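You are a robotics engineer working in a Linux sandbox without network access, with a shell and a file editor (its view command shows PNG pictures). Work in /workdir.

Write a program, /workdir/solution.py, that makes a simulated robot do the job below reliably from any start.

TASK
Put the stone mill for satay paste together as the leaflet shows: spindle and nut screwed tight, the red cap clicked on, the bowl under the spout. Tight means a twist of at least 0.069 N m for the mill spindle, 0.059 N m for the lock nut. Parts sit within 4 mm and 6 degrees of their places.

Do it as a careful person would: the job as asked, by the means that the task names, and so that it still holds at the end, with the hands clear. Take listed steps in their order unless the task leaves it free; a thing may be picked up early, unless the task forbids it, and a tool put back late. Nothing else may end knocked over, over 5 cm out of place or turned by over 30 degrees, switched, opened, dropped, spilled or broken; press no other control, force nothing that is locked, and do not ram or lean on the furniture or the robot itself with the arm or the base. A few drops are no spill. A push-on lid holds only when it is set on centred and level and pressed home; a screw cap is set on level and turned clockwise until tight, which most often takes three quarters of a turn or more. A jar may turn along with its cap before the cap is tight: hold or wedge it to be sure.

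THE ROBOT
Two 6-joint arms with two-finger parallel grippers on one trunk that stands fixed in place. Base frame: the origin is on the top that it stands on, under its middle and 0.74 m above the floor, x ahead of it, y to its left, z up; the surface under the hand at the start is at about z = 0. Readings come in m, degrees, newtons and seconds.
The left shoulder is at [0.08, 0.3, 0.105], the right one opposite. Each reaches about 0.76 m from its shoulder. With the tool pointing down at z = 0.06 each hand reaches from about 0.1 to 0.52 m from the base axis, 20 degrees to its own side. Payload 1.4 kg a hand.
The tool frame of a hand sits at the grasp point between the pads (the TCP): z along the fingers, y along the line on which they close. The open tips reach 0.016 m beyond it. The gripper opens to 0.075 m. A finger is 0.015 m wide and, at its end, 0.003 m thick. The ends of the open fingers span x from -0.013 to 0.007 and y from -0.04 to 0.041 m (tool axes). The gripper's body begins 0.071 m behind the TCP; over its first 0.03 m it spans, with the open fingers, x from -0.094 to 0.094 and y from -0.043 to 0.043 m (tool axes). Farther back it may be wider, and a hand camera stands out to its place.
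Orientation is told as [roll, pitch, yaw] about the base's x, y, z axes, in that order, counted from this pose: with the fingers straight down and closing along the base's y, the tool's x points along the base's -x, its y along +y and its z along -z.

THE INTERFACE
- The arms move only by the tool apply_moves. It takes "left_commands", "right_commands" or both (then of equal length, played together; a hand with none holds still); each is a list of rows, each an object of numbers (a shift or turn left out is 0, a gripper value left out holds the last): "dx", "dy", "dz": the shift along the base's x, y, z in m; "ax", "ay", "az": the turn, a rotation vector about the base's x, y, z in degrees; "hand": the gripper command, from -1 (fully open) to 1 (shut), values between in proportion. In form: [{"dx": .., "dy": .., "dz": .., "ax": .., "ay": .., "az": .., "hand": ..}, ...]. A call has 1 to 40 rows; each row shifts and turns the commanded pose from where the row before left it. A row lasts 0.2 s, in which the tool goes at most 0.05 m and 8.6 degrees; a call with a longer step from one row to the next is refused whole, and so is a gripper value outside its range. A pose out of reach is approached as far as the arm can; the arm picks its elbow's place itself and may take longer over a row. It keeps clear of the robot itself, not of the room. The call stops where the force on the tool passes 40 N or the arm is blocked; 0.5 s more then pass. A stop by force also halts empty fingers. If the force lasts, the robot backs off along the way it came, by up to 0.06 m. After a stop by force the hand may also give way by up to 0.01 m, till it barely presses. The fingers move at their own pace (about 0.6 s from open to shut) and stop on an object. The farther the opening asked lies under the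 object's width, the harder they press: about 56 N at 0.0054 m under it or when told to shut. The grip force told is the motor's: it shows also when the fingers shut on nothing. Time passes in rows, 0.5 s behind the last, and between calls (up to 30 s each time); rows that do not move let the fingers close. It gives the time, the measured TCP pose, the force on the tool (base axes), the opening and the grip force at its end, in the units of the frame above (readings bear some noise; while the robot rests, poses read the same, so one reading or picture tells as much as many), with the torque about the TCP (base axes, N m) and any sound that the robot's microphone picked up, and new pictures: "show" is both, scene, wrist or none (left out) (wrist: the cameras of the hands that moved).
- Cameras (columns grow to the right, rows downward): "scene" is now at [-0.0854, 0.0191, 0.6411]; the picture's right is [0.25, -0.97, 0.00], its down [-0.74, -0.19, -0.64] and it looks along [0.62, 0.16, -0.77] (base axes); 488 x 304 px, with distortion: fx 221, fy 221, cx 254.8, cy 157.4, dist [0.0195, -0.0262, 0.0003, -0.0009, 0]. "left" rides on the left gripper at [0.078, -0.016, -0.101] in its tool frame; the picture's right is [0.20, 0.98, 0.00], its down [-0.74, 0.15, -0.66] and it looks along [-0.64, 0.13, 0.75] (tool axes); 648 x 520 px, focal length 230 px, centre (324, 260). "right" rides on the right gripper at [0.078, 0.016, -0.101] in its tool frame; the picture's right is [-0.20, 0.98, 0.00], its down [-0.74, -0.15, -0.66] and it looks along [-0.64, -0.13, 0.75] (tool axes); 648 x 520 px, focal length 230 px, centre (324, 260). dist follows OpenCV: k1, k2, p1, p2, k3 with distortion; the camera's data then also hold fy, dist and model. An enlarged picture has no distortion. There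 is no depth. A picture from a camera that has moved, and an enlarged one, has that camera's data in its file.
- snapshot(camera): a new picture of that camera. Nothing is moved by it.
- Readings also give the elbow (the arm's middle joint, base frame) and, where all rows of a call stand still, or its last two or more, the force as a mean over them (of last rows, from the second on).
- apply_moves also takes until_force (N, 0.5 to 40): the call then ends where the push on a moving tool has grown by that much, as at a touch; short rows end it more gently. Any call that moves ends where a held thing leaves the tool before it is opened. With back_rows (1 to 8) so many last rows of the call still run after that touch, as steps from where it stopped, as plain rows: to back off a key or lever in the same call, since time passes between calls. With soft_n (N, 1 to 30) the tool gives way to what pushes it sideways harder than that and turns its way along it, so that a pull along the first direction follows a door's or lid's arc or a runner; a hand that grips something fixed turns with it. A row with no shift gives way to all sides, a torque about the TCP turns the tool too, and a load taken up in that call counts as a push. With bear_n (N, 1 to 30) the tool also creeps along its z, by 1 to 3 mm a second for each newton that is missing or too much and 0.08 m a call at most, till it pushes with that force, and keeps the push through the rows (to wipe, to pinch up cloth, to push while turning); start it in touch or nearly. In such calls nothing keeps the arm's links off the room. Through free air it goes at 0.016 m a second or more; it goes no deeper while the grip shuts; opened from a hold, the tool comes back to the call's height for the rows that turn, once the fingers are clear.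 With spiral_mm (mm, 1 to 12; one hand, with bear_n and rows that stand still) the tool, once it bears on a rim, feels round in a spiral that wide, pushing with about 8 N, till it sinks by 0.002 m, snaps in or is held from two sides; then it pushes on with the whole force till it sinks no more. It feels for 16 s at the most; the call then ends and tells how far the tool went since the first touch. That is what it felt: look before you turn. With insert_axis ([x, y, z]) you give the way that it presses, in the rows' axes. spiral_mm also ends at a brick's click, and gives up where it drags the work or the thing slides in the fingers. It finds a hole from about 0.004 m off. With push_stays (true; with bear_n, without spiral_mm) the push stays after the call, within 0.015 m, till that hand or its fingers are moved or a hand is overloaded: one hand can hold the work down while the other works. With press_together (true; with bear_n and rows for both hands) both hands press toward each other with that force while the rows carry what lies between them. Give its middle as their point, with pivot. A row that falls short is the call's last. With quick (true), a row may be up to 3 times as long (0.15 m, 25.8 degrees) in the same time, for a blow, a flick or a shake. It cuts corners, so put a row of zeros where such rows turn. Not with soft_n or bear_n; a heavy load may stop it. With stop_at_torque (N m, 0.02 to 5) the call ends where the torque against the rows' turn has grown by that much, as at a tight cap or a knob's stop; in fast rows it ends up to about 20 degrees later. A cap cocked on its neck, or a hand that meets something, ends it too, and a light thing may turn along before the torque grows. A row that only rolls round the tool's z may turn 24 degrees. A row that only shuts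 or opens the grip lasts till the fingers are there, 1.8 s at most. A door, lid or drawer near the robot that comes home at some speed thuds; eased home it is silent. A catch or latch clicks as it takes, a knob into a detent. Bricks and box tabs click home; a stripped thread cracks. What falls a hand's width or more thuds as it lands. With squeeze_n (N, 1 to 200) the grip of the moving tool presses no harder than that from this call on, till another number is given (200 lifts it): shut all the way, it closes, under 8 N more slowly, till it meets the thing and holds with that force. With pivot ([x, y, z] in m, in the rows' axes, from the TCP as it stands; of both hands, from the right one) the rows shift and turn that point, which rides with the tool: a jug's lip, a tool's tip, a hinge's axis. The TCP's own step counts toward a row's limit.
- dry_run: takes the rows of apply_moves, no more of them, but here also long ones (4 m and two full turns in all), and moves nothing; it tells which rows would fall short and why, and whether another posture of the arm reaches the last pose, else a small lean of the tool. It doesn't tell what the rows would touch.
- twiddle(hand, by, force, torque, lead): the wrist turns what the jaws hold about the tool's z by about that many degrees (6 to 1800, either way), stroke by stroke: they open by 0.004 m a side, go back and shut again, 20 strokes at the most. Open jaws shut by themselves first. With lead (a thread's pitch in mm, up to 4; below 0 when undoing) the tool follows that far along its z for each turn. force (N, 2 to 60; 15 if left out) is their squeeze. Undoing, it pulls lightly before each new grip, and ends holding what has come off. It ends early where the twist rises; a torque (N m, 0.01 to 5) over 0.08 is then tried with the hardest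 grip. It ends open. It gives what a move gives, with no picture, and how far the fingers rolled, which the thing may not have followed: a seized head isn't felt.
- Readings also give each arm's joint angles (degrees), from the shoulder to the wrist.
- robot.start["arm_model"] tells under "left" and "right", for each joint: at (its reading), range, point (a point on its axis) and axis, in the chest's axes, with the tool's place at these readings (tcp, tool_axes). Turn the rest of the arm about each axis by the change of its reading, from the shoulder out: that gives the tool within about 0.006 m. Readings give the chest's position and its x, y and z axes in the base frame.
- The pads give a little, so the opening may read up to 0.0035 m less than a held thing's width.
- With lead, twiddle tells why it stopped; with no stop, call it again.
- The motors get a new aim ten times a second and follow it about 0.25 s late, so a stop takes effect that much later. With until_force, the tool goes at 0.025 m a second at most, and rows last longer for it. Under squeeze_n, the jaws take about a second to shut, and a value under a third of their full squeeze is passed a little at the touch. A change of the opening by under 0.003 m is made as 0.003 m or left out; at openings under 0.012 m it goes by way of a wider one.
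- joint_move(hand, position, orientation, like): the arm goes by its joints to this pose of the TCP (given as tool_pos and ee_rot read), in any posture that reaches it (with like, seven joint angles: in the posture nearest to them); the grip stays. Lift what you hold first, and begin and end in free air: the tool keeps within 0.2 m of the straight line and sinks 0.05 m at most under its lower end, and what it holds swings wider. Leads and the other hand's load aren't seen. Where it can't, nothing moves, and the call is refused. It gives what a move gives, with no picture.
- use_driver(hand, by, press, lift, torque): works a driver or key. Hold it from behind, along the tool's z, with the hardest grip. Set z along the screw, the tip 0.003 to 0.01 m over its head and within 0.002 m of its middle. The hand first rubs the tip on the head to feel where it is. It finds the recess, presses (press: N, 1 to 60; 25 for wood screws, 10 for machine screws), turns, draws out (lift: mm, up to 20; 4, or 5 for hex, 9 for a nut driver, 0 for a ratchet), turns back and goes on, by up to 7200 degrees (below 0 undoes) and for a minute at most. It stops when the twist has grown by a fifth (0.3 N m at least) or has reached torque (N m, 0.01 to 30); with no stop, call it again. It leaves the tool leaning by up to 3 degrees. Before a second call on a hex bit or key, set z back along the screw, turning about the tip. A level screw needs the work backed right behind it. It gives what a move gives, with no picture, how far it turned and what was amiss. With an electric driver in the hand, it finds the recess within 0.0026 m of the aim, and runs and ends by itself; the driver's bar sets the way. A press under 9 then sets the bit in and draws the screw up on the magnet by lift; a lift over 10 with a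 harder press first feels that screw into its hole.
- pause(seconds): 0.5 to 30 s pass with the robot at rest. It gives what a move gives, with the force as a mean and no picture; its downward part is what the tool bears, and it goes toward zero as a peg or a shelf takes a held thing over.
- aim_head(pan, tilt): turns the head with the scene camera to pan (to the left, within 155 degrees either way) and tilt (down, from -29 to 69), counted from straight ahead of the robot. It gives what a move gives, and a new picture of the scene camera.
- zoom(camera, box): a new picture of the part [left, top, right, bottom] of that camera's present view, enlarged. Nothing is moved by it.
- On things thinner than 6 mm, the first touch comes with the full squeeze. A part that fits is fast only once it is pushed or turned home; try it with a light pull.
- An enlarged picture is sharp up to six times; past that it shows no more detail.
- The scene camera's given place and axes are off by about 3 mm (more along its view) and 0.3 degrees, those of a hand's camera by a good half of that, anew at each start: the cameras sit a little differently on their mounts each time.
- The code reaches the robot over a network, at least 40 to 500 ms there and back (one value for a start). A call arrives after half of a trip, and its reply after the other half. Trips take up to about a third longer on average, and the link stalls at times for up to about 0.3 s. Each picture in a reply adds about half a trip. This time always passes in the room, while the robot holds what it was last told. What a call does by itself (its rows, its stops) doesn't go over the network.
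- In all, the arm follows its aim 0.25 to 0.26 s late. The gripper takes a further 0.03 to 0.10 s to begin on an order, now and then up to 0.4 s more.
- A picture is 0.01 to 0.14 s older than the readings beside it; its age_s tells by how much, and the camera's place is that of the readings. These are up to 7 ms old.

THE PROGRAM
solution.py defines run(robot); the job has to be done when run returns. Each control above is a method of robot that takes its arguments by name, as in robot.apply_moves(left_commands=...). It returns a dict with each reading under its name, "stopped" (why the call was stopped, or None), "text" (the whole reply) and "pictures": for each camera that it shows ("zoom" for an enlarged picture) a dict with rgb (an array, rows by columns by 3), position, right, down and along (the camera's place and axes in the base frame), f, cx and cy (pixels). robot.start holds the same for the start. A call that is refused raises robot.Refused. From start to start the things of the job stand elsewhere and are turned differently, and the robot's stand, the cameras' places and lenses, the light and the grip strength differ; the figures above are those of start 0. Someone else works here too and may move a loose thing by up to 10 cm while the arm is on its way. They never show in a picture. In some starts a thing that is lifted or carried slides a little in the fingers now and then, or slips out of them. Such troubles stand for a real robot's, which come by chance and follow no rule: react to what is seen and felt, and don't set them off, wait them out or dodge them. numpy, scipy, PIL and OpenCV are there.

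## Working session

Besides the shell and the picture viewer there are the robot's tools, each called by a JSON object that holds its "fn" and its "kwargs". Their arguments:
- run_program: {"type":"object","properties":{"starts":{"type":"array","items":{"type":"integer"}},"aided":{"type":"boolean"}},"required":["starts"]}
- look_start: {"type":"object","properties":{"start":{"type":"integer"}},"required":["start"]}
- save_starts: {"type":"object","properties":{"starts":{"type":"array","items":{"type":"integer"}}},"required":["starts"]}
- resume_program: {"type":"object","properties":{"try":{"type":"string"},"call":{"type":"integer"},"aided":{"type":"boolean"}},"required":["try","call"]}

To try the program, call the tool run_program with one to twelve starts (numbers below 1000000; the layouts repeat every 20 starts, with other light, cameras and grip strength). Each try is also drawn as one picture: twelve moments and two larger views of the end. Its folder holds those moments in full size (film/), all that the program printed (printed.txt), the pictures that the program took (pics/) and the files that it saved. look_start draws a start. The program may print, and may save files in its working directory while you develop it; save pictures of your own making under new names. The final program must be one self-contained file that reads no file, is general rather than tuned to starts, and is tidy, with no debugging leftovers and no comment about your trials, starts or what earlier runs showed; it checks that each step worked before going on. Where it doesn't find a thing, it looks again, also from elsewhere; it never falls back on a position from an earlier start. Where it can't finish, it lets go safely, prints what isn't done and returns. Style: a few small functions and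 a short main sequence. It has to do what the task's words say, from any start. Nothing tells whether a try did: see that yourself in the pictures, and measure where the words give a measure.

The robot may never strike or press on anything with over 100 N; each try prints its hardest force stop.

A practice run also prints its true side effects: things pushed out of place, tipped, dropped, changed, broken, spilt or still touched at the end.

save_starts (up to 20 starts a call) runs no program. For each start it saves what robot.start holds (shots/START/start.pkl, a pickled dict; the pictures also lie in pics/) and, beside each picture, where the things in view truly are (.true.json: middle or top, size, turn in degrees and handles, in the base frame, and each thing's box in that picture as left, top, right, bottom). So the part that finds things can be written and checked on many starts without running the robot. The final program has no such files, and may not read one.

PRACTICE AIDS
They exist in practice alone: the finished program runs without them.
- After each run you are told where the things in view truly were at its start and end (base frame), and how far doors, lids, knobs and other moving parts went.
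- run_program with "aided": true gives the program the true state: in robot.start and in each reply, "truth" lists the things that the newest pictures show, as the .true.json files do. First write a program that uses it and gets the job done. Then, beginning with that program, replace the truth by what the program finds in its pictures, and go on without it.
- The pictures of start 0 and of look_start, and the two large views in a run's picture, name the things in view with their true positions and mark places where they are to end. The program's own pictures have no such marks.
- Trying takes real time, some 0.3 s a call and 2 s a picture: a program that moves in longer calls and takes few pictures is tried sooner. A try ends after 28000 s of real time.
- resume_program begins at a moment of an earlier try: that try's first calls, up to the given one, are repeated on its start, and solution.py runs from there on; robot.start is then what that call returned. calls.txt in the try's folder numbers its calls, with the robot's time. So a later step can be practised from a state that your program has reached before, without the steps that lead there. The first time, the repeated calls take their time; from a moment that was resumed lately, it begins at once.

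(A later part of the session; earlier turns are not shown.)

```bash
cd /workdir && cat src/6_skills.py
```

```text
# ---------------------------------------------------------------- choosing how to hold

SPINS = np.arange(-180, 180, 10) * DEG
LEANS = np.arange(-180, 180, 7.5) * DEG


def grasps(part):
    """Poses of the hand on a part, in its frame."""
    return pose(part.hold, aim(SPINS[:, None], LEANS).reshape(-1, 3, 3)) @ pose(-PINCH)


def hover(part):
    return max(0.05, part.height - part.hold[2] + 0.025)


def spans(part):
    """How wide the fingers open for a part: as a rule, and in a tight spot."""
    return np.minimum(WIDEST, part.width + np.array((0.022, 0.012)))


def reaching(shop, arm, part, hands, ignore=()):
    """For both spans, the cost of bringing the fingers round a part at these poses."""
    return np.array([shop.awkwardness(arm, hands, span, hover(part), ignore) + extra for span, extra in zip(spans(part), (0, 3))])


def rim(part):
    """Points round the foot of a part."""
    return np.clip(part.width / 2, 9 * MM, 12 * MM) * about(2, SPINS[::3])[:, :, 0]


def burden(shop, arm, part, hands):
    """A cost for poses of the hand in which the heavy stone bends the arm: far out, or with the fingers leaning much."""
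    reach = np.linalg.norm((hands - arm.foot)[..., :3, 3], axis=-1)
    return (part is shop.stone) * (20 * (reach - 0.45).clip(0) + 6 * (0.77 + hands[..., 2, 2]).clip(0))


def placing(shop, arm, part, seat, options, out=0.0):
    """The cost of putting a part in a seat, for each of its spins there and each of these grasps."""
    cost = 0
    for stage in seat.stages:
        hands, lift = raised(stage.pose(SPINS), out)[:, None] @ options, (seat.hover() - stage.pose())[2, 3] - out
        foot = put(raised(stage.pose(), out), rim(part)) if seat is part.seat else ()
        cost = np.maximum(cost, shop.awkwardness(arm, hands, part.width + 0.012, lift, [part], foot) + burden(shop, arm, part, hands))
    return cost + seat.price + (part.keyed and seat is part.seat) * (np.abs(SPINS) + 0.7 * (SPINS != 0))[:, None]


def blindness(arm, part, options):
    """For each grasp, a cost for how much of the part's foot the hand's camera cannot see."""
    points, camera = put(inv(options), rim(part)).reshape(-1, 3), arm.camera.local
    lost = hidden(points, camera[:3, 3], join(CARRIAGE, fingers(part.width, 2)).triangles) | (unit(put(inv(camera), points))[:, 2] < 0.72)
    return 8 * lost.reshape(len(options), -1).mean(1) ** 3


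def staleness(arm, part, hands):
    """A cost for poses of the hand that are like those in which a part has been gripped in vain."""
    return sum(np.exp(4 * (hands[..., :3, :3] * T[:3, :3]).sum((-1, -2)) - 12) for other, T in part.tried if other is arm)


def choose(choices):
    """Of choices that begin with a cost, an arm and a pose of its hand: the cheapest that the robot allows."""
    return next((choice for choice in sorted(choices, key=first)[:60] if choice[0] < np.inf and choice[1].allows(choice[2])), None)


def plan(shop, part, start, seat):
    """The cost, arm and pose of the hand for the best way to take a part from a pose to a seat."""
    options, choices = grasps(part), []
    for arm in shop.arms:
        hands = start @ options
        taking = reaching(shop, arm, part, hands).min(0) + staleness(arm, part, hands) + burden(shop, arm, part, hands)
        free = np.isfinite(taking)
        if free.any():
            costs = taking[free] + blindness(arm, part, options[free]) + placing(shop, arm, part, seat, options[free]).min(0)
            choices += zip(costs, repeat(arm), hands[free])
    return choose(choices) or (np.inf, None, None)


def rests(shop, part):
    """Seats on free spots of the board: upright, and for a turned part also lying in various directions."""
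    spots = np.mgrid[-300:301:20, -130:131:20, 9:10].reshape(3, -1).T
    disc = np.mgrid[-1:1:13j, -1:1:13j, 0:1].reshape(3, -1).T
    disc = disc[np.linalg.norm(disc, axis=1) <= 1] * (0.1 if part is shop.crank else 0.045 + part.width / 2) + (0, 0, 3 * MM)
    places = put(shop.board.pose(), spots * MM)
    crowded = (shop.clearances(shop.arms[0], places[:, None] + disc, np.zeros(len(disc)), [part]) < 2 * MM).sum(0)
    seats, radius = [], np.abs(part.shape.points[:, 1]).max() / MM
    for arm in shop.arms:
        spot = spots[np.argmin(crowded + np.linalg.norm(places - (0.3, arm.side * 0.12, 0), axis=1))]
        seats.append(Seat(shop.board, spot, 4, 15, price=15 * (part.height > 2.1 * part.width and not part.keyed)))
        if part.height > part.width / 2 and not part.keyed:
            turns = about(2, SPINS[::3]) @ about(1, 90 * DEG)
            seats += [Seat(shop.board, spot + (0, 0, radius) - turn @ part.hold / MM, 4, 15, turn=turn) for turn in turns]
    return seats


def route(shop, part):
    """Where to take a part: to its seat or, where no one grasp serves for both ends, to a rest first."""
    def by_way_of(rest):
        there = plan(shop, part, part.pose(), rest)[0]
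        return there + 2 + min(20, plan(shop, part, rest.pose(), part.seat)[0]) if np.isfinite(there) else there

    direct = plan(shop, part, part.pose(), part.seat)[0]
    return min([(direct, part.seat), *[(by_way_of(rest), rest) for rest in rests(shop, part) if direct > 8]], key=first)[1]


def sweep(shop, arm, part, hand):
    """The longest clockwise run of poses round a part's axis, from a pose of the hand on it, that the arm makes with ease."""
    hands = part.pose() @ pose(turn=about(2, np.arange(150, -151, -7.5) * DEG)) @ inv(part.pose()) @ hand
    cost = shop.awkwardness(arm, hands, part.width + 0.012, 0.02, [part])
    easy = cost < cost.min() + 0.6
    runs = np.cumsum(~easy)
    return hands[easy & (runs == np.bincount(runs[easy], minlength=1).argmax())], cost.min()


# ---------------------------------------------------------------- looking

def corners(*bodies):
    return np.concatenate([put(body.pose(), body.shape.points[::7]) for body in bodies])


def calibrate(shop, arm):
    """Learn where the fingers are for the camera, and the joints' offsets, from a few looks at the mill."""
    middle = shop.mill.pose()[:3, 3]
    toward = np.arctan2(*(middle - arm.foot[:3, 3])[1::-1])
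    for turn, lean, back, height in ((0, 40, 0.12, 0.13), (35, 25, 0.08, 0.09), (-35, 30, 0.06, 0.09)):
        heading = toward + turn * DEG
        arm.travel(arm.bend(pose(middle + (-back * np.cos(heading), -back * np.sin(heading), height), aim(heading, lean * DEG))))
        bearings(shop, arm)
        shop.measure(shop.picture(arm.camera, put(arm.hand.pose(), [(0, -0.05, 0.02), (0, 0.05, -0.03)])), arm.hand)
    arm.travel(arm.rest)


def bearings(shop, arm):
    """Pin a hand's camera down by a wide look at the mill and the board."""
    view = shop.picture(arm.camera)
    for body in (shop.mill, shop.board):
        shop.measure(view, body)
    return view


def track(shop, view, body, spread, frame=None):
    """Measure a body; where it does not show, allow that it has moved by the spread, and measure again."""
    if shop.measure(view, body):
        return True
    doubt = shop.belief.doubt.copy()
    shop.belief.loosen(body, spread, frame)
    if not shop.measure(view, body, 0.5):
        shop.belief.doubt = doubt
        return False
    return True


def stir(shop, spin=2):
    """Allow that a touch has turned the stone or the crank, or has tipped the crank over the stone's edge."""
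    shop.belief.loosen(shop.mill, (0.4, 0.4, 0, 0, 0, 0.2))
    for part in (shop.stone, shop.crank):
        if part.fitted():
            shop.belief.loosen(part, (0.2, 0.2, 0, 0, 0, spin))
    if shop.crank.fitted():
        shop.belief.loosen(shop.crank, (0, 0, 0, 0.4, 1 if shop.nut.fitted() else 3, 0), shop.crank.pose() @ pose((25.8 * MM, 0, 0)))


def by_holes(shop, view, T, least):
    """The stone's pose, turned so that its two unlike holes lie where the view shows them."""
    screens = [put(T, shop.stone.shape.triangles), *shop.screens(view, shop.stone)]
    doubt = np.diag((0.4, 0.4, 0.2, 0.1, 0.1, 4) * UNITS) ** 2
    fits = [fit(view, HOLES, turned, turned, doubt, screens) for turned in T @ pose(turn=about(2, np.arange(0, 360, 5) * DEG))]
    weight, best = max((((f.score - 0.3) * f.count, f) for f in fits), key=first)
    say('HOLES', view.camera.name, '%.2f' % best.score, best.count, '%.0f' % (gap(T, best.pose)[5] / DEG))
    return best.pose if weight > least else T


def inspect(shop, camera, part):
    """Look at a part that has been put down, and at the stone and the crank on the spindle."""
    turning = [other for other in (shop.stone, shop.crank) if other.fitted()]
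    view = shop.picture(camera, corners(part, *turning))
    stir(shop, 2)
    shop.measure(view, shop.mill)
    if turning == [shop.stone] and shop.measure(view, shop.stone):
        shop.belief.fix(shop.stone, shop.spindle, by_holes(shop, view, shop.stone.pose(), 10), (0.4, 0.4, 0.4, 0.5, 0.5, 3))
    seen = {other: track(shop, view, other, (0, 0, 0, 0, 0, 25)) for other in turning}
    return seen[part] if part in seen else shop.measure(view, part)


def watch(shop, arm, part, seat):
    """See how a held part sits in the fingers and over a seat, through the hand's camera and the head's."""
    if not holds(arm, part):
        raise Trouble("it slipped out of the fingers")
    pinch = arm.hand.pose() @ pose(PINCH)
    shop.belief.loosen(part, (1, 0.1, 1, 0.1, 2, 0.1), pinch)
    shop.belief.loosen(part, (0, 0, 0, 0, 0, 2 * part.keyed), part.pose() @ pose(part.hold))
    points = np.r_[corners(part), put(seat.pose(0, seat.entry), np.r_[np.eye(3), -np.eye(3)] * 0.02)]
    bearings(shop, arm)
    near, far = shop.picture(arm.camera, points), shop.picture(shop.head, points)
    seen = any(track(shop, near, part, spread, pinch) for spread in ((6, 0, 6, 0, 15, 0), (12, 0, 12, 8, 25, 8)))
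    shop.measure(far, shop.mill)
    if seat.host is shop.crank and not (shop.measure(near, shop.crank) | track(shop, far, shop.crank, (0, 0, 0, 0, 2, 15))):
        raise Trouble("the crank is not where it was")
    for view in (near, far) if seat.host not in (shop.crank, shop.board) else ():
        shop.measure(view, seat.host)
    if not shop.measure(far, part) | seen and seat.host is not shop.board:
        raise Trouble("it does not show in the fingers")


# ---------------------------------------------------------------- handling

def holds(arm, part):
    return abs(arm.opening - part.width + 1.5 * MM) < 3.5 * MM


def approach(shop, arm, part, grasp):
    """Bring the open fingers round a part, looking at it on the way."""
    expected = part.pose() @ grasp
    arm.open(spans(part)[reaching(shop, arm, part, expected[None]).argmin()])
    arm.travel(arm.bend(backed(expected, hover(part))))
    bearings(shop, arm)
    if part.fitted():
        stir(shop, 1)
    for height, must_show in ((0.4 * hover(part), True), (0, True), (0, False)):
        seen = shop.measure(shop.picture(arm.camera, corners(part)), part)
        goal = part.pose() @ grasp
        if must_show and not seen or (np.abs(gap(expected, goal) / UNITS) > 12).any():
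            raise Trouble("it does not lie as it did")
        arm.settle(arm.bend(backed(goal, height)) if height else goal, 2 * MM if height else 0.9 * MM)


def grab(arm, part, squeeze):
    arm.shut(squeeze)
    if not holds(arm, part):
        raise Trouble("the fingers missed it")


def draw(arm, part, seat):
    """Draw a held part back out of a seat."""
    arm.settle(pose(seat.outward() * (seat.entry - seat.out(part) + 0.008)) @ arm.hand.pose(), 3 * MM)


def take(shop, arm, part, grasp):
    """Pick a part up. The fingers centre it and square it between them."""
    approach(shop, arm, part, grasp)
    grab(arm, part, part.squeeze)
    T = inv(arm.hand.pose()) @ part.pose()
    up = unit(T[:3, 2] * (1, 0, 1))
    side = unit(np.cross(up, T[:3, 0]))
    T = pose(put(T, part.hold) * (1, 0, 1), np.c_[np.cross(side, up), side, up]) @ pose(-part.hold)
    seated = shop.due(part) and part.seat.miss(part.pose()) < 10 * MM
    shop.belief.fix(part, arm.hand, arm.hand.pose() @ T, (0.7, 0.25, 0.7, 0.4, 1.5, 0.4), arm.hand.pose() @ pose(PINCH))
    arm.held = part
    if seated:
        draw(arm, part, part.seat)
    arm.settle(raised(arm.hand.pose(), hover(part)), 8 * MM)


def best_spin(shop, arm, part, seat):
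    cost = placing(shop, arm, part, seat, inv(part.local)[None], 4 * MM)[:, 0]
    if not np.isfinite(cost.min()):
        raise Trouble("it lies badly in the fingers")
    return SPINS[cost.argmin()]


def feed(arm, part, seat, spin, aside):
    """Feed a held part into a seat, till it stalls with the command some way ahead or is down to the stop."""
    out, push = seat.out(part), 0
    for _ in range(50):
        step = 3 * MM if out > seat.entry - 19 * MM or push > 8 * MM else np.clip(0.6 * out, 4 * MM, 12 * MM)
        goal = seat.pose(spin, max(out - step, seat.stop - 1.5 * MM))
        if arm.follow(arm.solve(pose(aside) @ goal @ inv(part.local)), 3 * MM)["stopped"]:
            break
        before, out, push = out, seat.out(part), -arm.pressure() @ seat.outward()
        say('feed', out / MM, -arm.pressure() @ seat.outward() / MM, gap(pose(aside) @ seat.pose(spin, out), part.pose()) / UNITS)
        if out < seat.stop or push > (12 if before - out < 1 * MM else 22) * MM:
            break


def caught(shop, arm, part):
    """Give a held part a first stroke on its thread, and tell by a light pull whether the thread has taken it."""
    path = arm.solve(sweep(shop, arm, part, arm.hand.pose())[0])
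    arm.follow(path[np.abs(path - arm.q).sum(1).argmin()::-1])
    arm.follow(path, stop_at_torque=0.12)
    arm.relax()
    before = part.seat.out(part)
    arm.follow(arm.solve(raised(arm.hand.pose(), 16 * MM)), 5 * MM)
    say('pull', before / MM, part.seat.out(part) / MM)
    return part.seat.out(part) < before + 7 * MM


def insert(shop, arm, part, seat, spin):
    """Line a held part up over a seat and feed it in. Where it sticks, draw it back and try again a little aside."""
    def over(height):
        return pose(aside + (0, 0, height)) @ seat.pose(spin, seat.entry) @ inv(part.local)

    for attempt in range(8):
        aside = about(2, 2.4 * attempt)[:, 0] * 0.8 * MM * np.sqrt(max(0, attempt - 1))
        watch(shop, arm, part, seat)
        arm.settle(over(0.012), 1 * MM)
        for height in (0.007, 0.002):
            watch(shop, arm, part, seat)
            for rest in (0.0025, 0):
                arm.follow(arm.solve(over(height + rest)))
                say('down', gap(over(height + rest), arm.hand.pose()) / UNITS)
        truth(shop, part)
        arm.tare()
        feed(arm, part, seat, spin, aside)
        stir(shop, 3 * (seat.host is shop.crank))
        watch(shop, arm, part, seat)
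        truth(shop, part)
        if "snap" in arm.heard or seat.out(part) < seat.home and (seat is not part.seat or not part.screwed or caught(shop, arm, part)):
            return
        say('STUCK', part.name, seat.out(part) / MM)
        arm.relax()
        draw(arm, part, seat)
        stir(shop, 3 * (seat.host is shop.crank))
        spin = seat.spin(part) if part.screwed else spin
    raise Trouble("it does not go in")


def withdraw(shop, arm, part):
    """Let go of a part, and see that it has stayed where it was put."""
    arm.lift_off(hover(part))
    stir(shop, 2)
    bearings(shop, arm)
    seen = inspect(shop, arm.camera, part)
    arm.travel(arm.rest)
    if not inspect(shop, shop.head, part) | seen:
        raise Trouble("it is not where it was left")
    for other in shop.parts:
        if other is part or other.keyed and other.fitted(): truth(shop, other)


def click(arm, cap):
    """Press the held cap down on its pin, and tell whether it has snapped on."""
    while "snap" not in arm.heard and -arm.pressure()[2] < 0.09 and np.linalg.norm((cap.pose() - cap.seat.pose())[:3, 3]) < 9 * MM:
        reply = arm.follow([arm.solve(cap.seat.pose(cap.seat.spin(cap), cap.seat.out(cap) - 6 * MM) @ inv(cap.local))] * 3, 3 * MM)
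        say('press', cap.seat.out(cap) / MM, arm.pressure() / MM, reply.get("heard"), gap(cap.seat.pose(cap.seat.spin(cap)), cap.pose()) / UNITS)
        if reply["stopped"]:
            break
    return "snap" in arm.heard


def set_down(shop, arm, part, seat):
    """Carry a held part to a seat, and leave it there."""
    spin = best_spin(shop, arm, part, seat)
    arm.travel(seat.hover(spin) @ inv(part.local))
    for stage in seat.stages:
        insert(shop, arm, part, stage, spin)
    if seat is shop.cap.seat:
        part.fast = click(arm, part)
    out = seat.out(part) if part.screwed else 0
    shop.belief.fix(part, seat.host, seat.pose(seat.spin(part), out), (seat.play, seat.play, 2, 3 * seat.play, 3 * seat.play, 2 * part.keyed))
    withdraw(shop, arm, part)


def carry(shop, part):
    """Take a part to its seat."""
    for _ in range(3):
        seat = route(shop, part)
        cost, arm, hand = plan(shop, part, part.pose(), seat)
        if not arm:
            raise Trouble("there is no way to hold it")
        say('PLAN', part.name, arm.name, 'cost %.1f' % cost, 'lean %.0f' % (np.arccos(-hand[:3, 2] @ part.pose()[:3, 2]) / DEG), arm.solve(hand) / DEG, 'seat' if seat is part.seat else 'REST')
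        part.tried.append((arm, hand))
        take(shop, arm, part, inv(part.pose()) @ hand)
        set_down(shop, arm, part, seat)
        if seat is part.seat:
            return
    raise Trouble("there is no way to get it to its seat")


def tighten(shop, part):
    """Turn a part down its thread, stroke by stroke, till the twist has stopped two strokes running."""
    pinch, choices = put(part.pose(), part.hold), []
    for arm in shop.arms:
        heading = np.arctan2(*(pinch - arm.foot[:3, 3])[1::-1])
        choices += [(*sweep(shop, arm, part, pose(pinch, aim(heading, lean * DEG)) @ pose(-PINCH)), arm) for lean in range(25, 75, 5)]
    hands, _, arm = max(choices, key=lambda choice: len(choice[0]) - 6 * choice[1])
    stroke, stops = inv(part.pose()) @ hands, 0
    say('TIGHTEN', arm.name, len(hands), 'lean %.0f' % (np.arccos(-hands[0, 2, 2]) / DEG))
    approach(shop, arm, part, stroke[0])
    for count in range(1, 60):
        grab(arm, part, part.squeeze)
        stops = stops + 1 if "torque" in str(arm.follow(arm.solve(part.pose() @ stroke[1:]), stop_at_torque=0.12)["stopped"]) else 0
        if stops == 2:
            break
        arm.relax()
        arm.open(part.width + 0.012)
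        part.nudge(np.eye(6)[2] * (stops == 0) * -PITCH * len(stroke) / 48)
        path = arm.solve(part.pose() @ stroke)
        arm.follow(path[np.abs(path - arm.q).sum(1).argmin()::-1])
        if count % 5 == 0:
            shop.belief.loosen(part, (0, 0, 1, 0, 0, 0))
            bearings(shop, arm)
            shop.measure(shop.picture(arm.camera, corners(part)), part)
            truth(shop, part)
        arm.settle(part.pose() @ stroke[0], 1.5 * MM)
    shop.belief.loosen(part, (0, 0, 1, 0, 0, 0))
    withdraw(shop, arm, part)
    if stops < 2 or abs(part.seat.out(part)) > 2.5 * MM:
        raise Trouble("it is not tight")
    shop.belief.fix(part, part.seat.host, part.seat.pose(), (0.15, 0.15, 0.2, 0.15, 0.15, 0))
    part.fast = True


def swing(shop, part, handle):
    """Turn the stone or the crank on the spindle, by a handle, toward the spout: as far as one grasp gets it."""
    seat, spin = part.seat, part.seat.spin(part)
    spins = np.linspace(spin, 0, 2 + int(abs(spin) / (7.5 * DEG)))
    options, choices = grasps(handle), []
    hands = seat.pose(spins)[:, None] @ inv(part.pose()) @ handle.pose() @ options
    for arm in shop.arms:
        worst = np.maximum.accumulate(reaching(shop, arm, handle, hands, [part]).min(0))
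        cost = worst + 2 * np.abs(spins)[:, None] + (spins != 0)[:, None]
        end, best = np.unravel_index(np.argmin(cost), cost.shape)
        choices.append((cost.min(), arm, end, options[best]))
    _, arm, end, grasp = min(choices, key=lambda choice: choice[0])
    say('SWING', part.name, arm.name, spin / DEG, spins[end] / DEG)
    approach(shop, arm, handle, grasp)
    grab(arm, handle, 20)
    turns = seat.pose(np.linspace(seat.spin(part), spins[end], end + 2)) @ inv(seat.pose(seat.spin(part)))
    hands = turns @ arm.hand.pose()
    arm.follow(arm.solve(hands), 0.01)
    arm.settle(hands[-1], 1 * MM)
    part.local = inv(seat.host.pose()) @ turns[-1] @ part.pose()
    stir(shop, 2)
    withdraw(shop, arm, handle)


def align(shop, part, handle, within):
    for _ in range(6):
        if abs(part.seat.spin(part)) < within:
            return
        swing(shop, part, handle)
    raise Trouble("it does not stay turned toward the spout")
```

```bash
cd /workdir && cat src/7_find.py src/8_main.py
```

```text
# ---------------------------------------------------------------- finding things

Match = namedtuple("Match", "weight score pose")
NO_MATCH, TILTS = Match(-np.inf, 0.0, None), (0, 18, 45, 72, 92, 180)


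def orientations(tilts, step, keyed):
    """Orientations at these tilts, about a step apart; a keyed thing's differ in their spin as well."""
    return np.concatenate([about(2, np.arange(0, 360, step / (keyed or abs(np.sin(tilt * DEG)) + 1e-3)) * DEG) @ about(0, tilt * DEG) for tilt in tilts])


def off_colour(view, part, tints):
    """A penalty for colours that are not the part's."""
    tint = np.array(TINTS[part.name])
    slack = np.array((0.3, 0.05, 0.06)) + 0.2 * np.abs(tint)
    return 0.07 * np.log1p((((tints - view.camera.wood - tint) / slack) ** 2).sum(-1) ** 2 / 2)


def stretches(view, T, pixels):
    """For points on an outline, the share that each has in its stretch of 3 mm."""
    _, same, counts = np.unique(pixels * np.linalg.norm(view.eye(T)) / view.f // (3 * MM), axis=0, return_inverse=True, return_counts=True)
    return 1 / counts[same.ravel()]


def weigh(T, shares, score):
    """The weight of a match: how well it agrees, over what length, and less for a thing that does not stand upright."""
    return (score - 0.05 * (T[2, 2] < 0.99) - 0.05 * (T[2, 2] < -0.5)) * shares.sum()


def near(spots, place, reach):
    return np.linalg.norm(spots[:, :2] - place[:2], axis=1) < reach


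def scan(view, thing, turns, spots):
    """Poses of a thing in these orientations, resting about these spots, at which it meets many edges: the best first."""
    shape, eye, stride, height = thing.shape, view.camera.pose()[:3, 3], 1 + int(view.f > 500), np.median(spots[:, 2])
    half, centre = int(0.07 * view.f / stride), middle(shape)
    maps = view.edge_maps(stride + 1)[:, ::stride, ::stride]
    maps = np.array([np.pad(np.where(view.open[::stride, ::stride], m - 0.5 * cv2.blur(m, (15, 15)), 0.35), 2 * half) for m in maps])
    tints = np.pad(view.logs[::stride, ::stride] @ TINT, ((2 * half,) * 2, (2 * half,) * 2, (0, 0)))
    hope = maps.max(0) > 0.36
    if thing.name in TINTS:
        hope &= cv2.erode(off_colour(view, thing, cv2.blur(tints, (3, 3))), np.ones((7, 7))) < 0.08

    def placed(pixel, turn):
        ray, level = view.ray(pixel), height - ((shape.points - centre) @ turn[2]).min()
        return pose(eye + ray * (level - eye[2]) / min(ray[2], -0.01) - turn @ centre, turn)

    def mean(layers, pixels):
        origins = ((pixels / stride).round().astype(int) + half).clip(0, view.size // stride + 2 * half)
        return sum(layer[v:v + 2 * half, u:u + 2 * half] for layer, (u, v) in zip(layers, origins)) / len(origins)

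    def best_in(cell, turn):
        T = placed(cell * stride, turn)
        index = contour(shape, view.eye(T))
        pixels, normals, _ = view.trace(shape, T, index[::1 + len(index) // 90])
        votes = mean([maps[d] for d in directions(normals)], pixels)
        if thing.name in TINTS:
            votes -= off_colour(view, thing, mean(repeat(tints), view.pixels(T, skin(shape, view.eye(T), count=16))))
        v, u = np.unravel_index(votes.argmax(), votes.shape)
        return weigh(T, stretches(view, T, view.pixels(T, shape.points[index])), votes.max() - 0.25), placed((cell + (u, v) - half) * stride, turn)

    found = []
    for u, v in np.mgrid[half:maps.shape[2] - 3 * half:2 * half, half:maps.shape[1] - 3 * half:2 * half].reshape(2, -1).T:
        if hope[v + half:v + 3 * half, u + half:u + 3 * half].sum() > 10 and near(spots, put(placed((u * stride, v * stride), turns[0]), centre), 0.08).any():
            best = [pair for pair in (best_in(np.array((u, v)), turn) for turn in turns) if near(spots, put(pair[1], centre), 0.03).any()]
            found += best[:1] + sorted(best[1:], key=first)[-3:]
    return [T for _, T in sorted(found, key=first, reverse=True)]


def supported(shop, view, part, T):
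    """The pose, if there is one, at which a part is in its seat or lies on something, and looks as it does at pose T."""
    ray = unit(put(T, middle(part.shape)) - view.camera.pose()[:3, 3])
    poses = pose(np.arange(50, -60, -1.5)[:, None] * MM * ray) @ T
    misses = part.seat.miss(poses)
    if shop.due(part) and misses.min() < 3 * MM:
        return [poses[misses.argmin()]]
    points = put(poses, part.shape.points[::1 + len(part.shape.points) // 40])
    k = np.argmax(shop.room(points, part).min(1) > -1 * MM)
    taken = any(np.linalg.norm(other.middle() - put(poses[k], middle(part.shape))) < 16 * MM for other in shop.parts if other.placed and other is not part)
    return [poses[k]] if k and not taken and shop.in_reach(points[k, points[0, :, 2].argmin()]) else []


def judge(view, part, T, screens):
    """Fit a part to a view from a pose, and see how well it agrees: in its outline, in the worst direction too, and in colour."""
    tilt = 0.5 if T[2, 2] > 0.999 and not part.keyed else 8
    root = adjoint(pose(middle(part.shape))) * (5, 5, 4, tilt, tilt, 8) * UNITS
    slack = max(1.5, 0.7 * MM * view.f / np.linalg.norm(view.eye(T)))
    for reaches in ((8, 5.5, 4, 2.7), (3.3, 2, 1.3)):
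        T = fit(view, part.shape, T, T, root @ root.T, screens, np.multiply(reaches, slack)).pose
    index = view.outline(part.shape, T, screens)
    tints = view.tints(T, skin(part.shape, view.eye(T), [put(inv(T), screen) for screen in screens]))
    if len(tints) < 6 or len(index) < 12:
        return NO_MATCH
    pixels, normals, _ = view.trace(part.shape, T, index)
    offset, clear = view.edges_near(pixels, normals, 1.3 * slack)
    shares, agreement = stretches(view, T, pixels), clear * np.exp(-(offset / slack) ** 2)
    worst = np.linalg.eigvals(np.linalg.solve(normals.T * shares @ normals + 0.2 * np.eye(2), normals.T * shares * agreement @ normals)).real.min()
    score = (np.average(agreement, weights=shares) + worst) / 2 - off_colour(view, part, tints.mean(0))
    return Match(weigh(T, shares, score - 0.3), score, T)


def likeliest(shop, view, part, starts):
    """The best match of a part from these poses."""
    screens = shop.screens(view, part)
    matches = [judge(view, part, T, screens) for start in starts for T in supported(shop, view, part, start)]
    return max(matches, key=first, default=NO_MATCH)


def twins(part, T):
    """A pose, and the others about the same middle that a part could be mistaken for."""
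    turns = T[:3, :3] @ about(2 if part.keyed else 0, (0, np.pi))
    turns = turns if part.keyed else np.r_[turns, orientations(TILTS, 25, False)]
    shifts = pose(np.outer((-12, -8, -4, 4, 8, 12), (0, 0, MM)))
    return np.r_[pose(put(T, middle(part.shape)), turns) @ pose(-middle(part.shape)), T @ shifts, [part.pose()]]


def adopt(shop, view, part, T):
    """Settle how a part lies that shows at about this pose. If it matches well, take it into the belief."""
    match = likeliest(shop, view, part, twins(part, T))
    say('MATCH', view.camera.name, part.name, '%.2f %.0f' % (match.score, match.weight))
    if match.score < 0.5 or match.weight < 8:
        return False
    tilt = 4 if match.pose[2, 2] > 0.99 else 12
    host = part.seat.host if shop.due(part) and part.seat.miss(match.pose) < 3 * MM else None
    T = by_holes(shop, view, match.pose, 0) if part is shop.stone else match.pose
    shop.belief.fix(part, host, T, (*[2 if host else 12] * 2, 7, tilt, tilt, 12), pose(put(T, middle(part.shape))))
    shop.measure(view, part)
    view.wipe(part.shape, part.pose(), shop.screens(view, part))
    say('FOUND', part.name, '%.2f %.0f' % (match.score, match.weight), put(part.pose(), middle(part.shape)) / MM, 'tilt %.0f' % (np.arccos(part.pose()[2, 2]) / DEG), host and 'in seat')
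    return True


def spot(shop, view, part, spots):
    """The best match of a part about these spots, or in its seat."""
    turns = orientations((0, 105, -105), 10, True) if part is shop.crank else orientations(TILTS[:1 if part.keyed else None], 20, False)
    levels = spots[:, 2] // 0.06
    starts = [T for level in set(levels) for T in scan(view, part, turns, spots[levels == level])[:8 if level else 50]]
    if shop.due(part) and near(spots, part.seat.pose()[:3, 3], 0.05).any():
        starts += [T @ pose(turn=turn) for T in part.seat.way_in(3 if part.keyed else 16) for turn in about(2, SPINS[::1 if part.keyed else 99])]
    return likeliest(shop, view, part, starts + [part.pose()])


def discover(shop, view, parts):
    """Search a view for these parts, and take the clearest matches first."""
    spots = shop.ground()
    for match, part in sorted(((spot(shop, view, part, spots), part) for part in parts), key=lambda pair: -pair[0].score):
        if match.score > 0.4:
            adopt(shop, view, part, match.pose)


def clean(shop, view):
    """Make a view ready for a search: wipe the edges of all that is known."""
    for thing in shop.known():
        view.wipe(thing.shape, thing.pose(), shop.screens(view, thing))
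    return view


def balance(shop, view):
    """Note how the board's wood looks to a camera."""
    T, points = shop.board.pose(), np.mgrid[-0.38:0.38:40j, -0.15:0.15:16j, BOARD_TOP:1:1j].reshape(3, -1).T
    tints = view.tints(T, points[~hidden(put(T, points), view.camera.pose()[:3, 3], np.concatenate(shop.screens(view, shop.board)))])
    view.camera.wood = np.median(tints, 0) if len(tints) > 20 else shop.head.wood


def find_mill(shop):
    """See that the mill is about where it was, or else turn the head till it shows."""
    def there():
        return track(shop, shop.picture(shop.head, corners(shop.mill)), shop.mill, (8, 8, 0, 0, 0, 5))

    if shop.mill.placed and there():
        return
    doubt = np.diag((10, 10, 0.3, 0.05, 0.05, 5) * UNITS) ** 2
    for pan in (0, 25, -25):
        view = shop.turn_head(pan)
        starts = scan(view, shop.mill, orientations([0], 6, True), TABLE + (0, 0, BOARD_TOP))[:30]
        for best in sorted((fit(view, MILL, T, T, doubt) for T in starts), key=lambda f: -f.score)[:2]:
            shop.belief.fix(shop.mill, None, best.pose, (6, 6, 0.3, 0.05, 0.05, 3))
            say('MILL', '%.2f' % best.score, best.pose[:3, 3] / MM)
            if there():
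                return
    raise Trouble("the mill is nowhere to be seen")


def survey(shop):
    """Look over the whole table with the head, and find the mill, its board and all loose parts afresh."""
    loose = [part for part in shop.parts if not part.fitted()]
    for part in loose:
        part.forget()
    find_mill(shop)
    view = shop.panorama()
    if not shop.board.placed:
        shop.belief.fix(shop.board, None, shop.mill.pose() @ pose((0.04, -0.04, -MILL_TOP)), (15, 15, 0.3, 0.05, 0.05, 3))
    if not shop.measure(view, shop.board):
        shop.board.forget()
        raise Trouble("the board is not under the mill")
    shop.measure(view, shop.mill)
    balance(shop, view)
    discover(shop, clean(shop, view), loose)
    return view


def lookout(shop, part, spots):
    """Bring a hand's camera to where it sees most of these spots, from another side than the head. Tell which it sees."""
    heading, lean, back = shop.random.uniform((-np.pi, -35 * DEG, 0.11), (np.pi, 35 * DEG, 0.15), (400, 3)).T
    spots, choices = spots + (0, 0, 0.008), [(0, None, None, np.zeros(len(spots), bool))]
    hands = pose(shop.random.choice(spots, len(back)), aim(heading, lean)) @ pose(np.outer(back, (0, 0, -1)))
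    screens = np.concatenate([put(thing.pose(), thing.shape.triangles) for thing in shop.known() if thing is not part])
    for arm in shop.arms:
        cost = shop.awkwardness(arm, hands, WIDEST, 0.01)
        for k in np.flatnonzero(cost < 0.8)[:40]:
            camera = hands[k] @ arm.camera.local
            rays = spots - camera[:3, 3]
            seen = (unit(rays) @ camera[:3, 2] > 0.72) & (np.linalg.norm(rays, axis=1) < 0.33) & (unit(rays)[:, 2] < -0.5)
            seen[seen] = ~hidden(spots[seen], camera[:3, 3], np.r_[screens, put(hands[k], join(CARRIAGE, fingers(arm.opening, 4)).triangles)])
            parallax = np.linalg.norm(np.cross(unit(rays), unit(spots - shop.head.pose()[:3, 3])), axis=1)
            choices.append(((0.7 + parallax.clip(0, 0.7))[seen].sum() * (1 - 0.3 * cost[k]), arm, hands[k], seen))
    _, arm, hand, seen = max(choices, key=first)
    if arm:
        arm.travel(hand)
    return arm, seen


def search(shop, part, spots, looks):
    """Look over these spots with the hands' cameras till a part shows."""
    while looks and len(spots):
        arm, seen = lookout(shop, part, spots)
        part.forget()
        if not arm:
            break
        view = bearings(shop, arm)
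        balance(shop, view)
        match = spot(shop, clean(shop, view), part, spots[seen])
        say('LOOK', part.name, arm.name, seen.sum(), len(seen), '%.2f %.0f' % (match.score, match.weight))
        if match.score > 0.35:
            adopt(shop, clean(shop, shop.picture(arm.camera, put(match.pose, part.shape.points))), part, match.pose)
        arm.travel(arm.rest)
        if part.placed:
            shop.measure(shop.picture(shop.head, corners(part)), part)
            truth(shop, part)
            return True
        spots, looks = spots[~seen], looks - 1
    return False


def locate(shop, part):
    """See from close by how a part lies: where it was, where the head sees its like, where the head cannot see, or anywhere."""
    def confirmed():
        return part.placed and search(shop, part, spots[near(spots, part.middle(), 0.035)], 1)

    spots = shop.ground()
    if confirmed():
        return
    view = survey(shop)
    for _ in range(3):
        if confirmed():
            return
        discover(shop, view, [part])
    part.forget()
    blind = hidden(spots + (0, 0, 0.008), shop.head.pose()[:3, 3], np.concatenate(shop.screens(view, part)))
    if not (search(shop, part, spots[blind], 5) or search(shop, part, spots, 12)):
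        raise Trouble("it is nowhere to be seen")


# ---------------------------------------------------------------- the job

def prepare(shop):
    survey(shop)
    for arm in shop.arms:
        calibrate(shop, arm)


def astray(shop, part):
    """Whether a part is not home in its seat. The bowl can also lie beside it, or aslant."""
    shift, turn = np.linalg.norm(gap(part.seat.pose(part.seat.spin(part)), part.pose()).reshape(2, 3), axis=1)
    return shift > 3.2 * MM or turn > 4 * DEG if part is shop.bowl else part.seat.out(part) > 4.5 * MM


def install(shop, part):
    """Do one step of the leaflet, or what is left of it."""
    if not part.fitted():
        locate(shop, part)
    loose = part.seat.out(part) > part.seat.home if part.screwed else astray(shop, part) or part is shop.cap
    if not part.fitted() or loose and not part.fast:
        carry(shop, part)
    if part.screwed and not part.fast:
        tighten(shop, part)
    if part is shop.cap and not part.fast:
        raise Trouble("it has not clicked on")
    if part.keyed:
        align(shop, part, part, (3 if part is shop.stone else 7) * DEG)
    if shop.cap.fast:
        align(shop, shop.crank, shop.grip, 1.5 * DEG)
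    if astray(shop, part):
        raise Trouble("it does not sit in its place")


def recheck(shop, part):
    """See that a part is still in its seat, and put it back if it is not."""
    if part.fitted() and not inspect(shop, shop.head, part):
        part.forget()
    install(shop, part)


def clear_hands(shop):
    """Put down what a hand still holds, and bring both hands to rest."""
    for arm in shop.arms:
        part = arm.held
        if part and "snap" in arm.heard:
            part.fast = shop.belief.fix(part, part.seat.host, part.seat.pose(), np.ones(6)).placed
        elif part and holds(arm, part):
            arm.relax()
            arm.follow(arm.solve(arm.bend(raised(arm.hand.pose(), 0.05))), 0.012)
            set_down(shop, arm, part, min(rests(shop, part), key=lambda seat: placing(shop, arm, part, seat, inv(part.local)[None], 4 * MM).min()))
        elif part:
            part.forget()
        if arm.pinching or np.linalg.norm(gap(arm.hand.pose(), arm.rest)[:3]) > 0.05:
            arm.lift_off(0.05)
            arm.travel(arm.rest)


def review(shop, part):
    """After trouble, see where the mill is and how its stone and crank are turned, and trust nothing about the part."""
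    find_mill(shop)
    stir(shop, 5)
    inspect(shop, shop.head, shop.mill)
    if not part.fast:
        part.forget()


def persist(shop, step, *part, tries=8):
    """Do a step; after any trouble, clear the hands, look again and go on from there."""
    for attempt in range(tries):
        try:
            clear_hands(shop)
            if attempt and part:
                review(shop, *part)
            step(shop, *part)
            return True
        except (Trouble, shop.robot.Refused, ValueError) as trouble:
            tell(*(p.name + ":" for p in part), trouble)
            if not isinstance(trouble, Trouble): say(traceback.format_exc()[-900:])
    return False


def let_go(shop):
    """Give up safely: what a hand holds is lowered till it touches, and left there."""
    for arm in shop.arms:
        if arm.held:
            arm.command([{"dz": -0.008}] * 35, until_force=10)
            arm.tare()
        arm.lift_off(0.08)


def run(robot):
    shop = Shop(robot)
    steps = [(prepare,), *[(install, part) for part in shop.parts], *[(recheck, part) for part in (shop.peg, shop.hopper, shop.bowl)]]
    for step in steps:
        if not persist(shop, *step):
            let_go(shop)
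            print("Not done:", ", ".join(part.name for part in shop.parts if part in step or not part.fitted()))
            return
    print("The mill is put together.")
```

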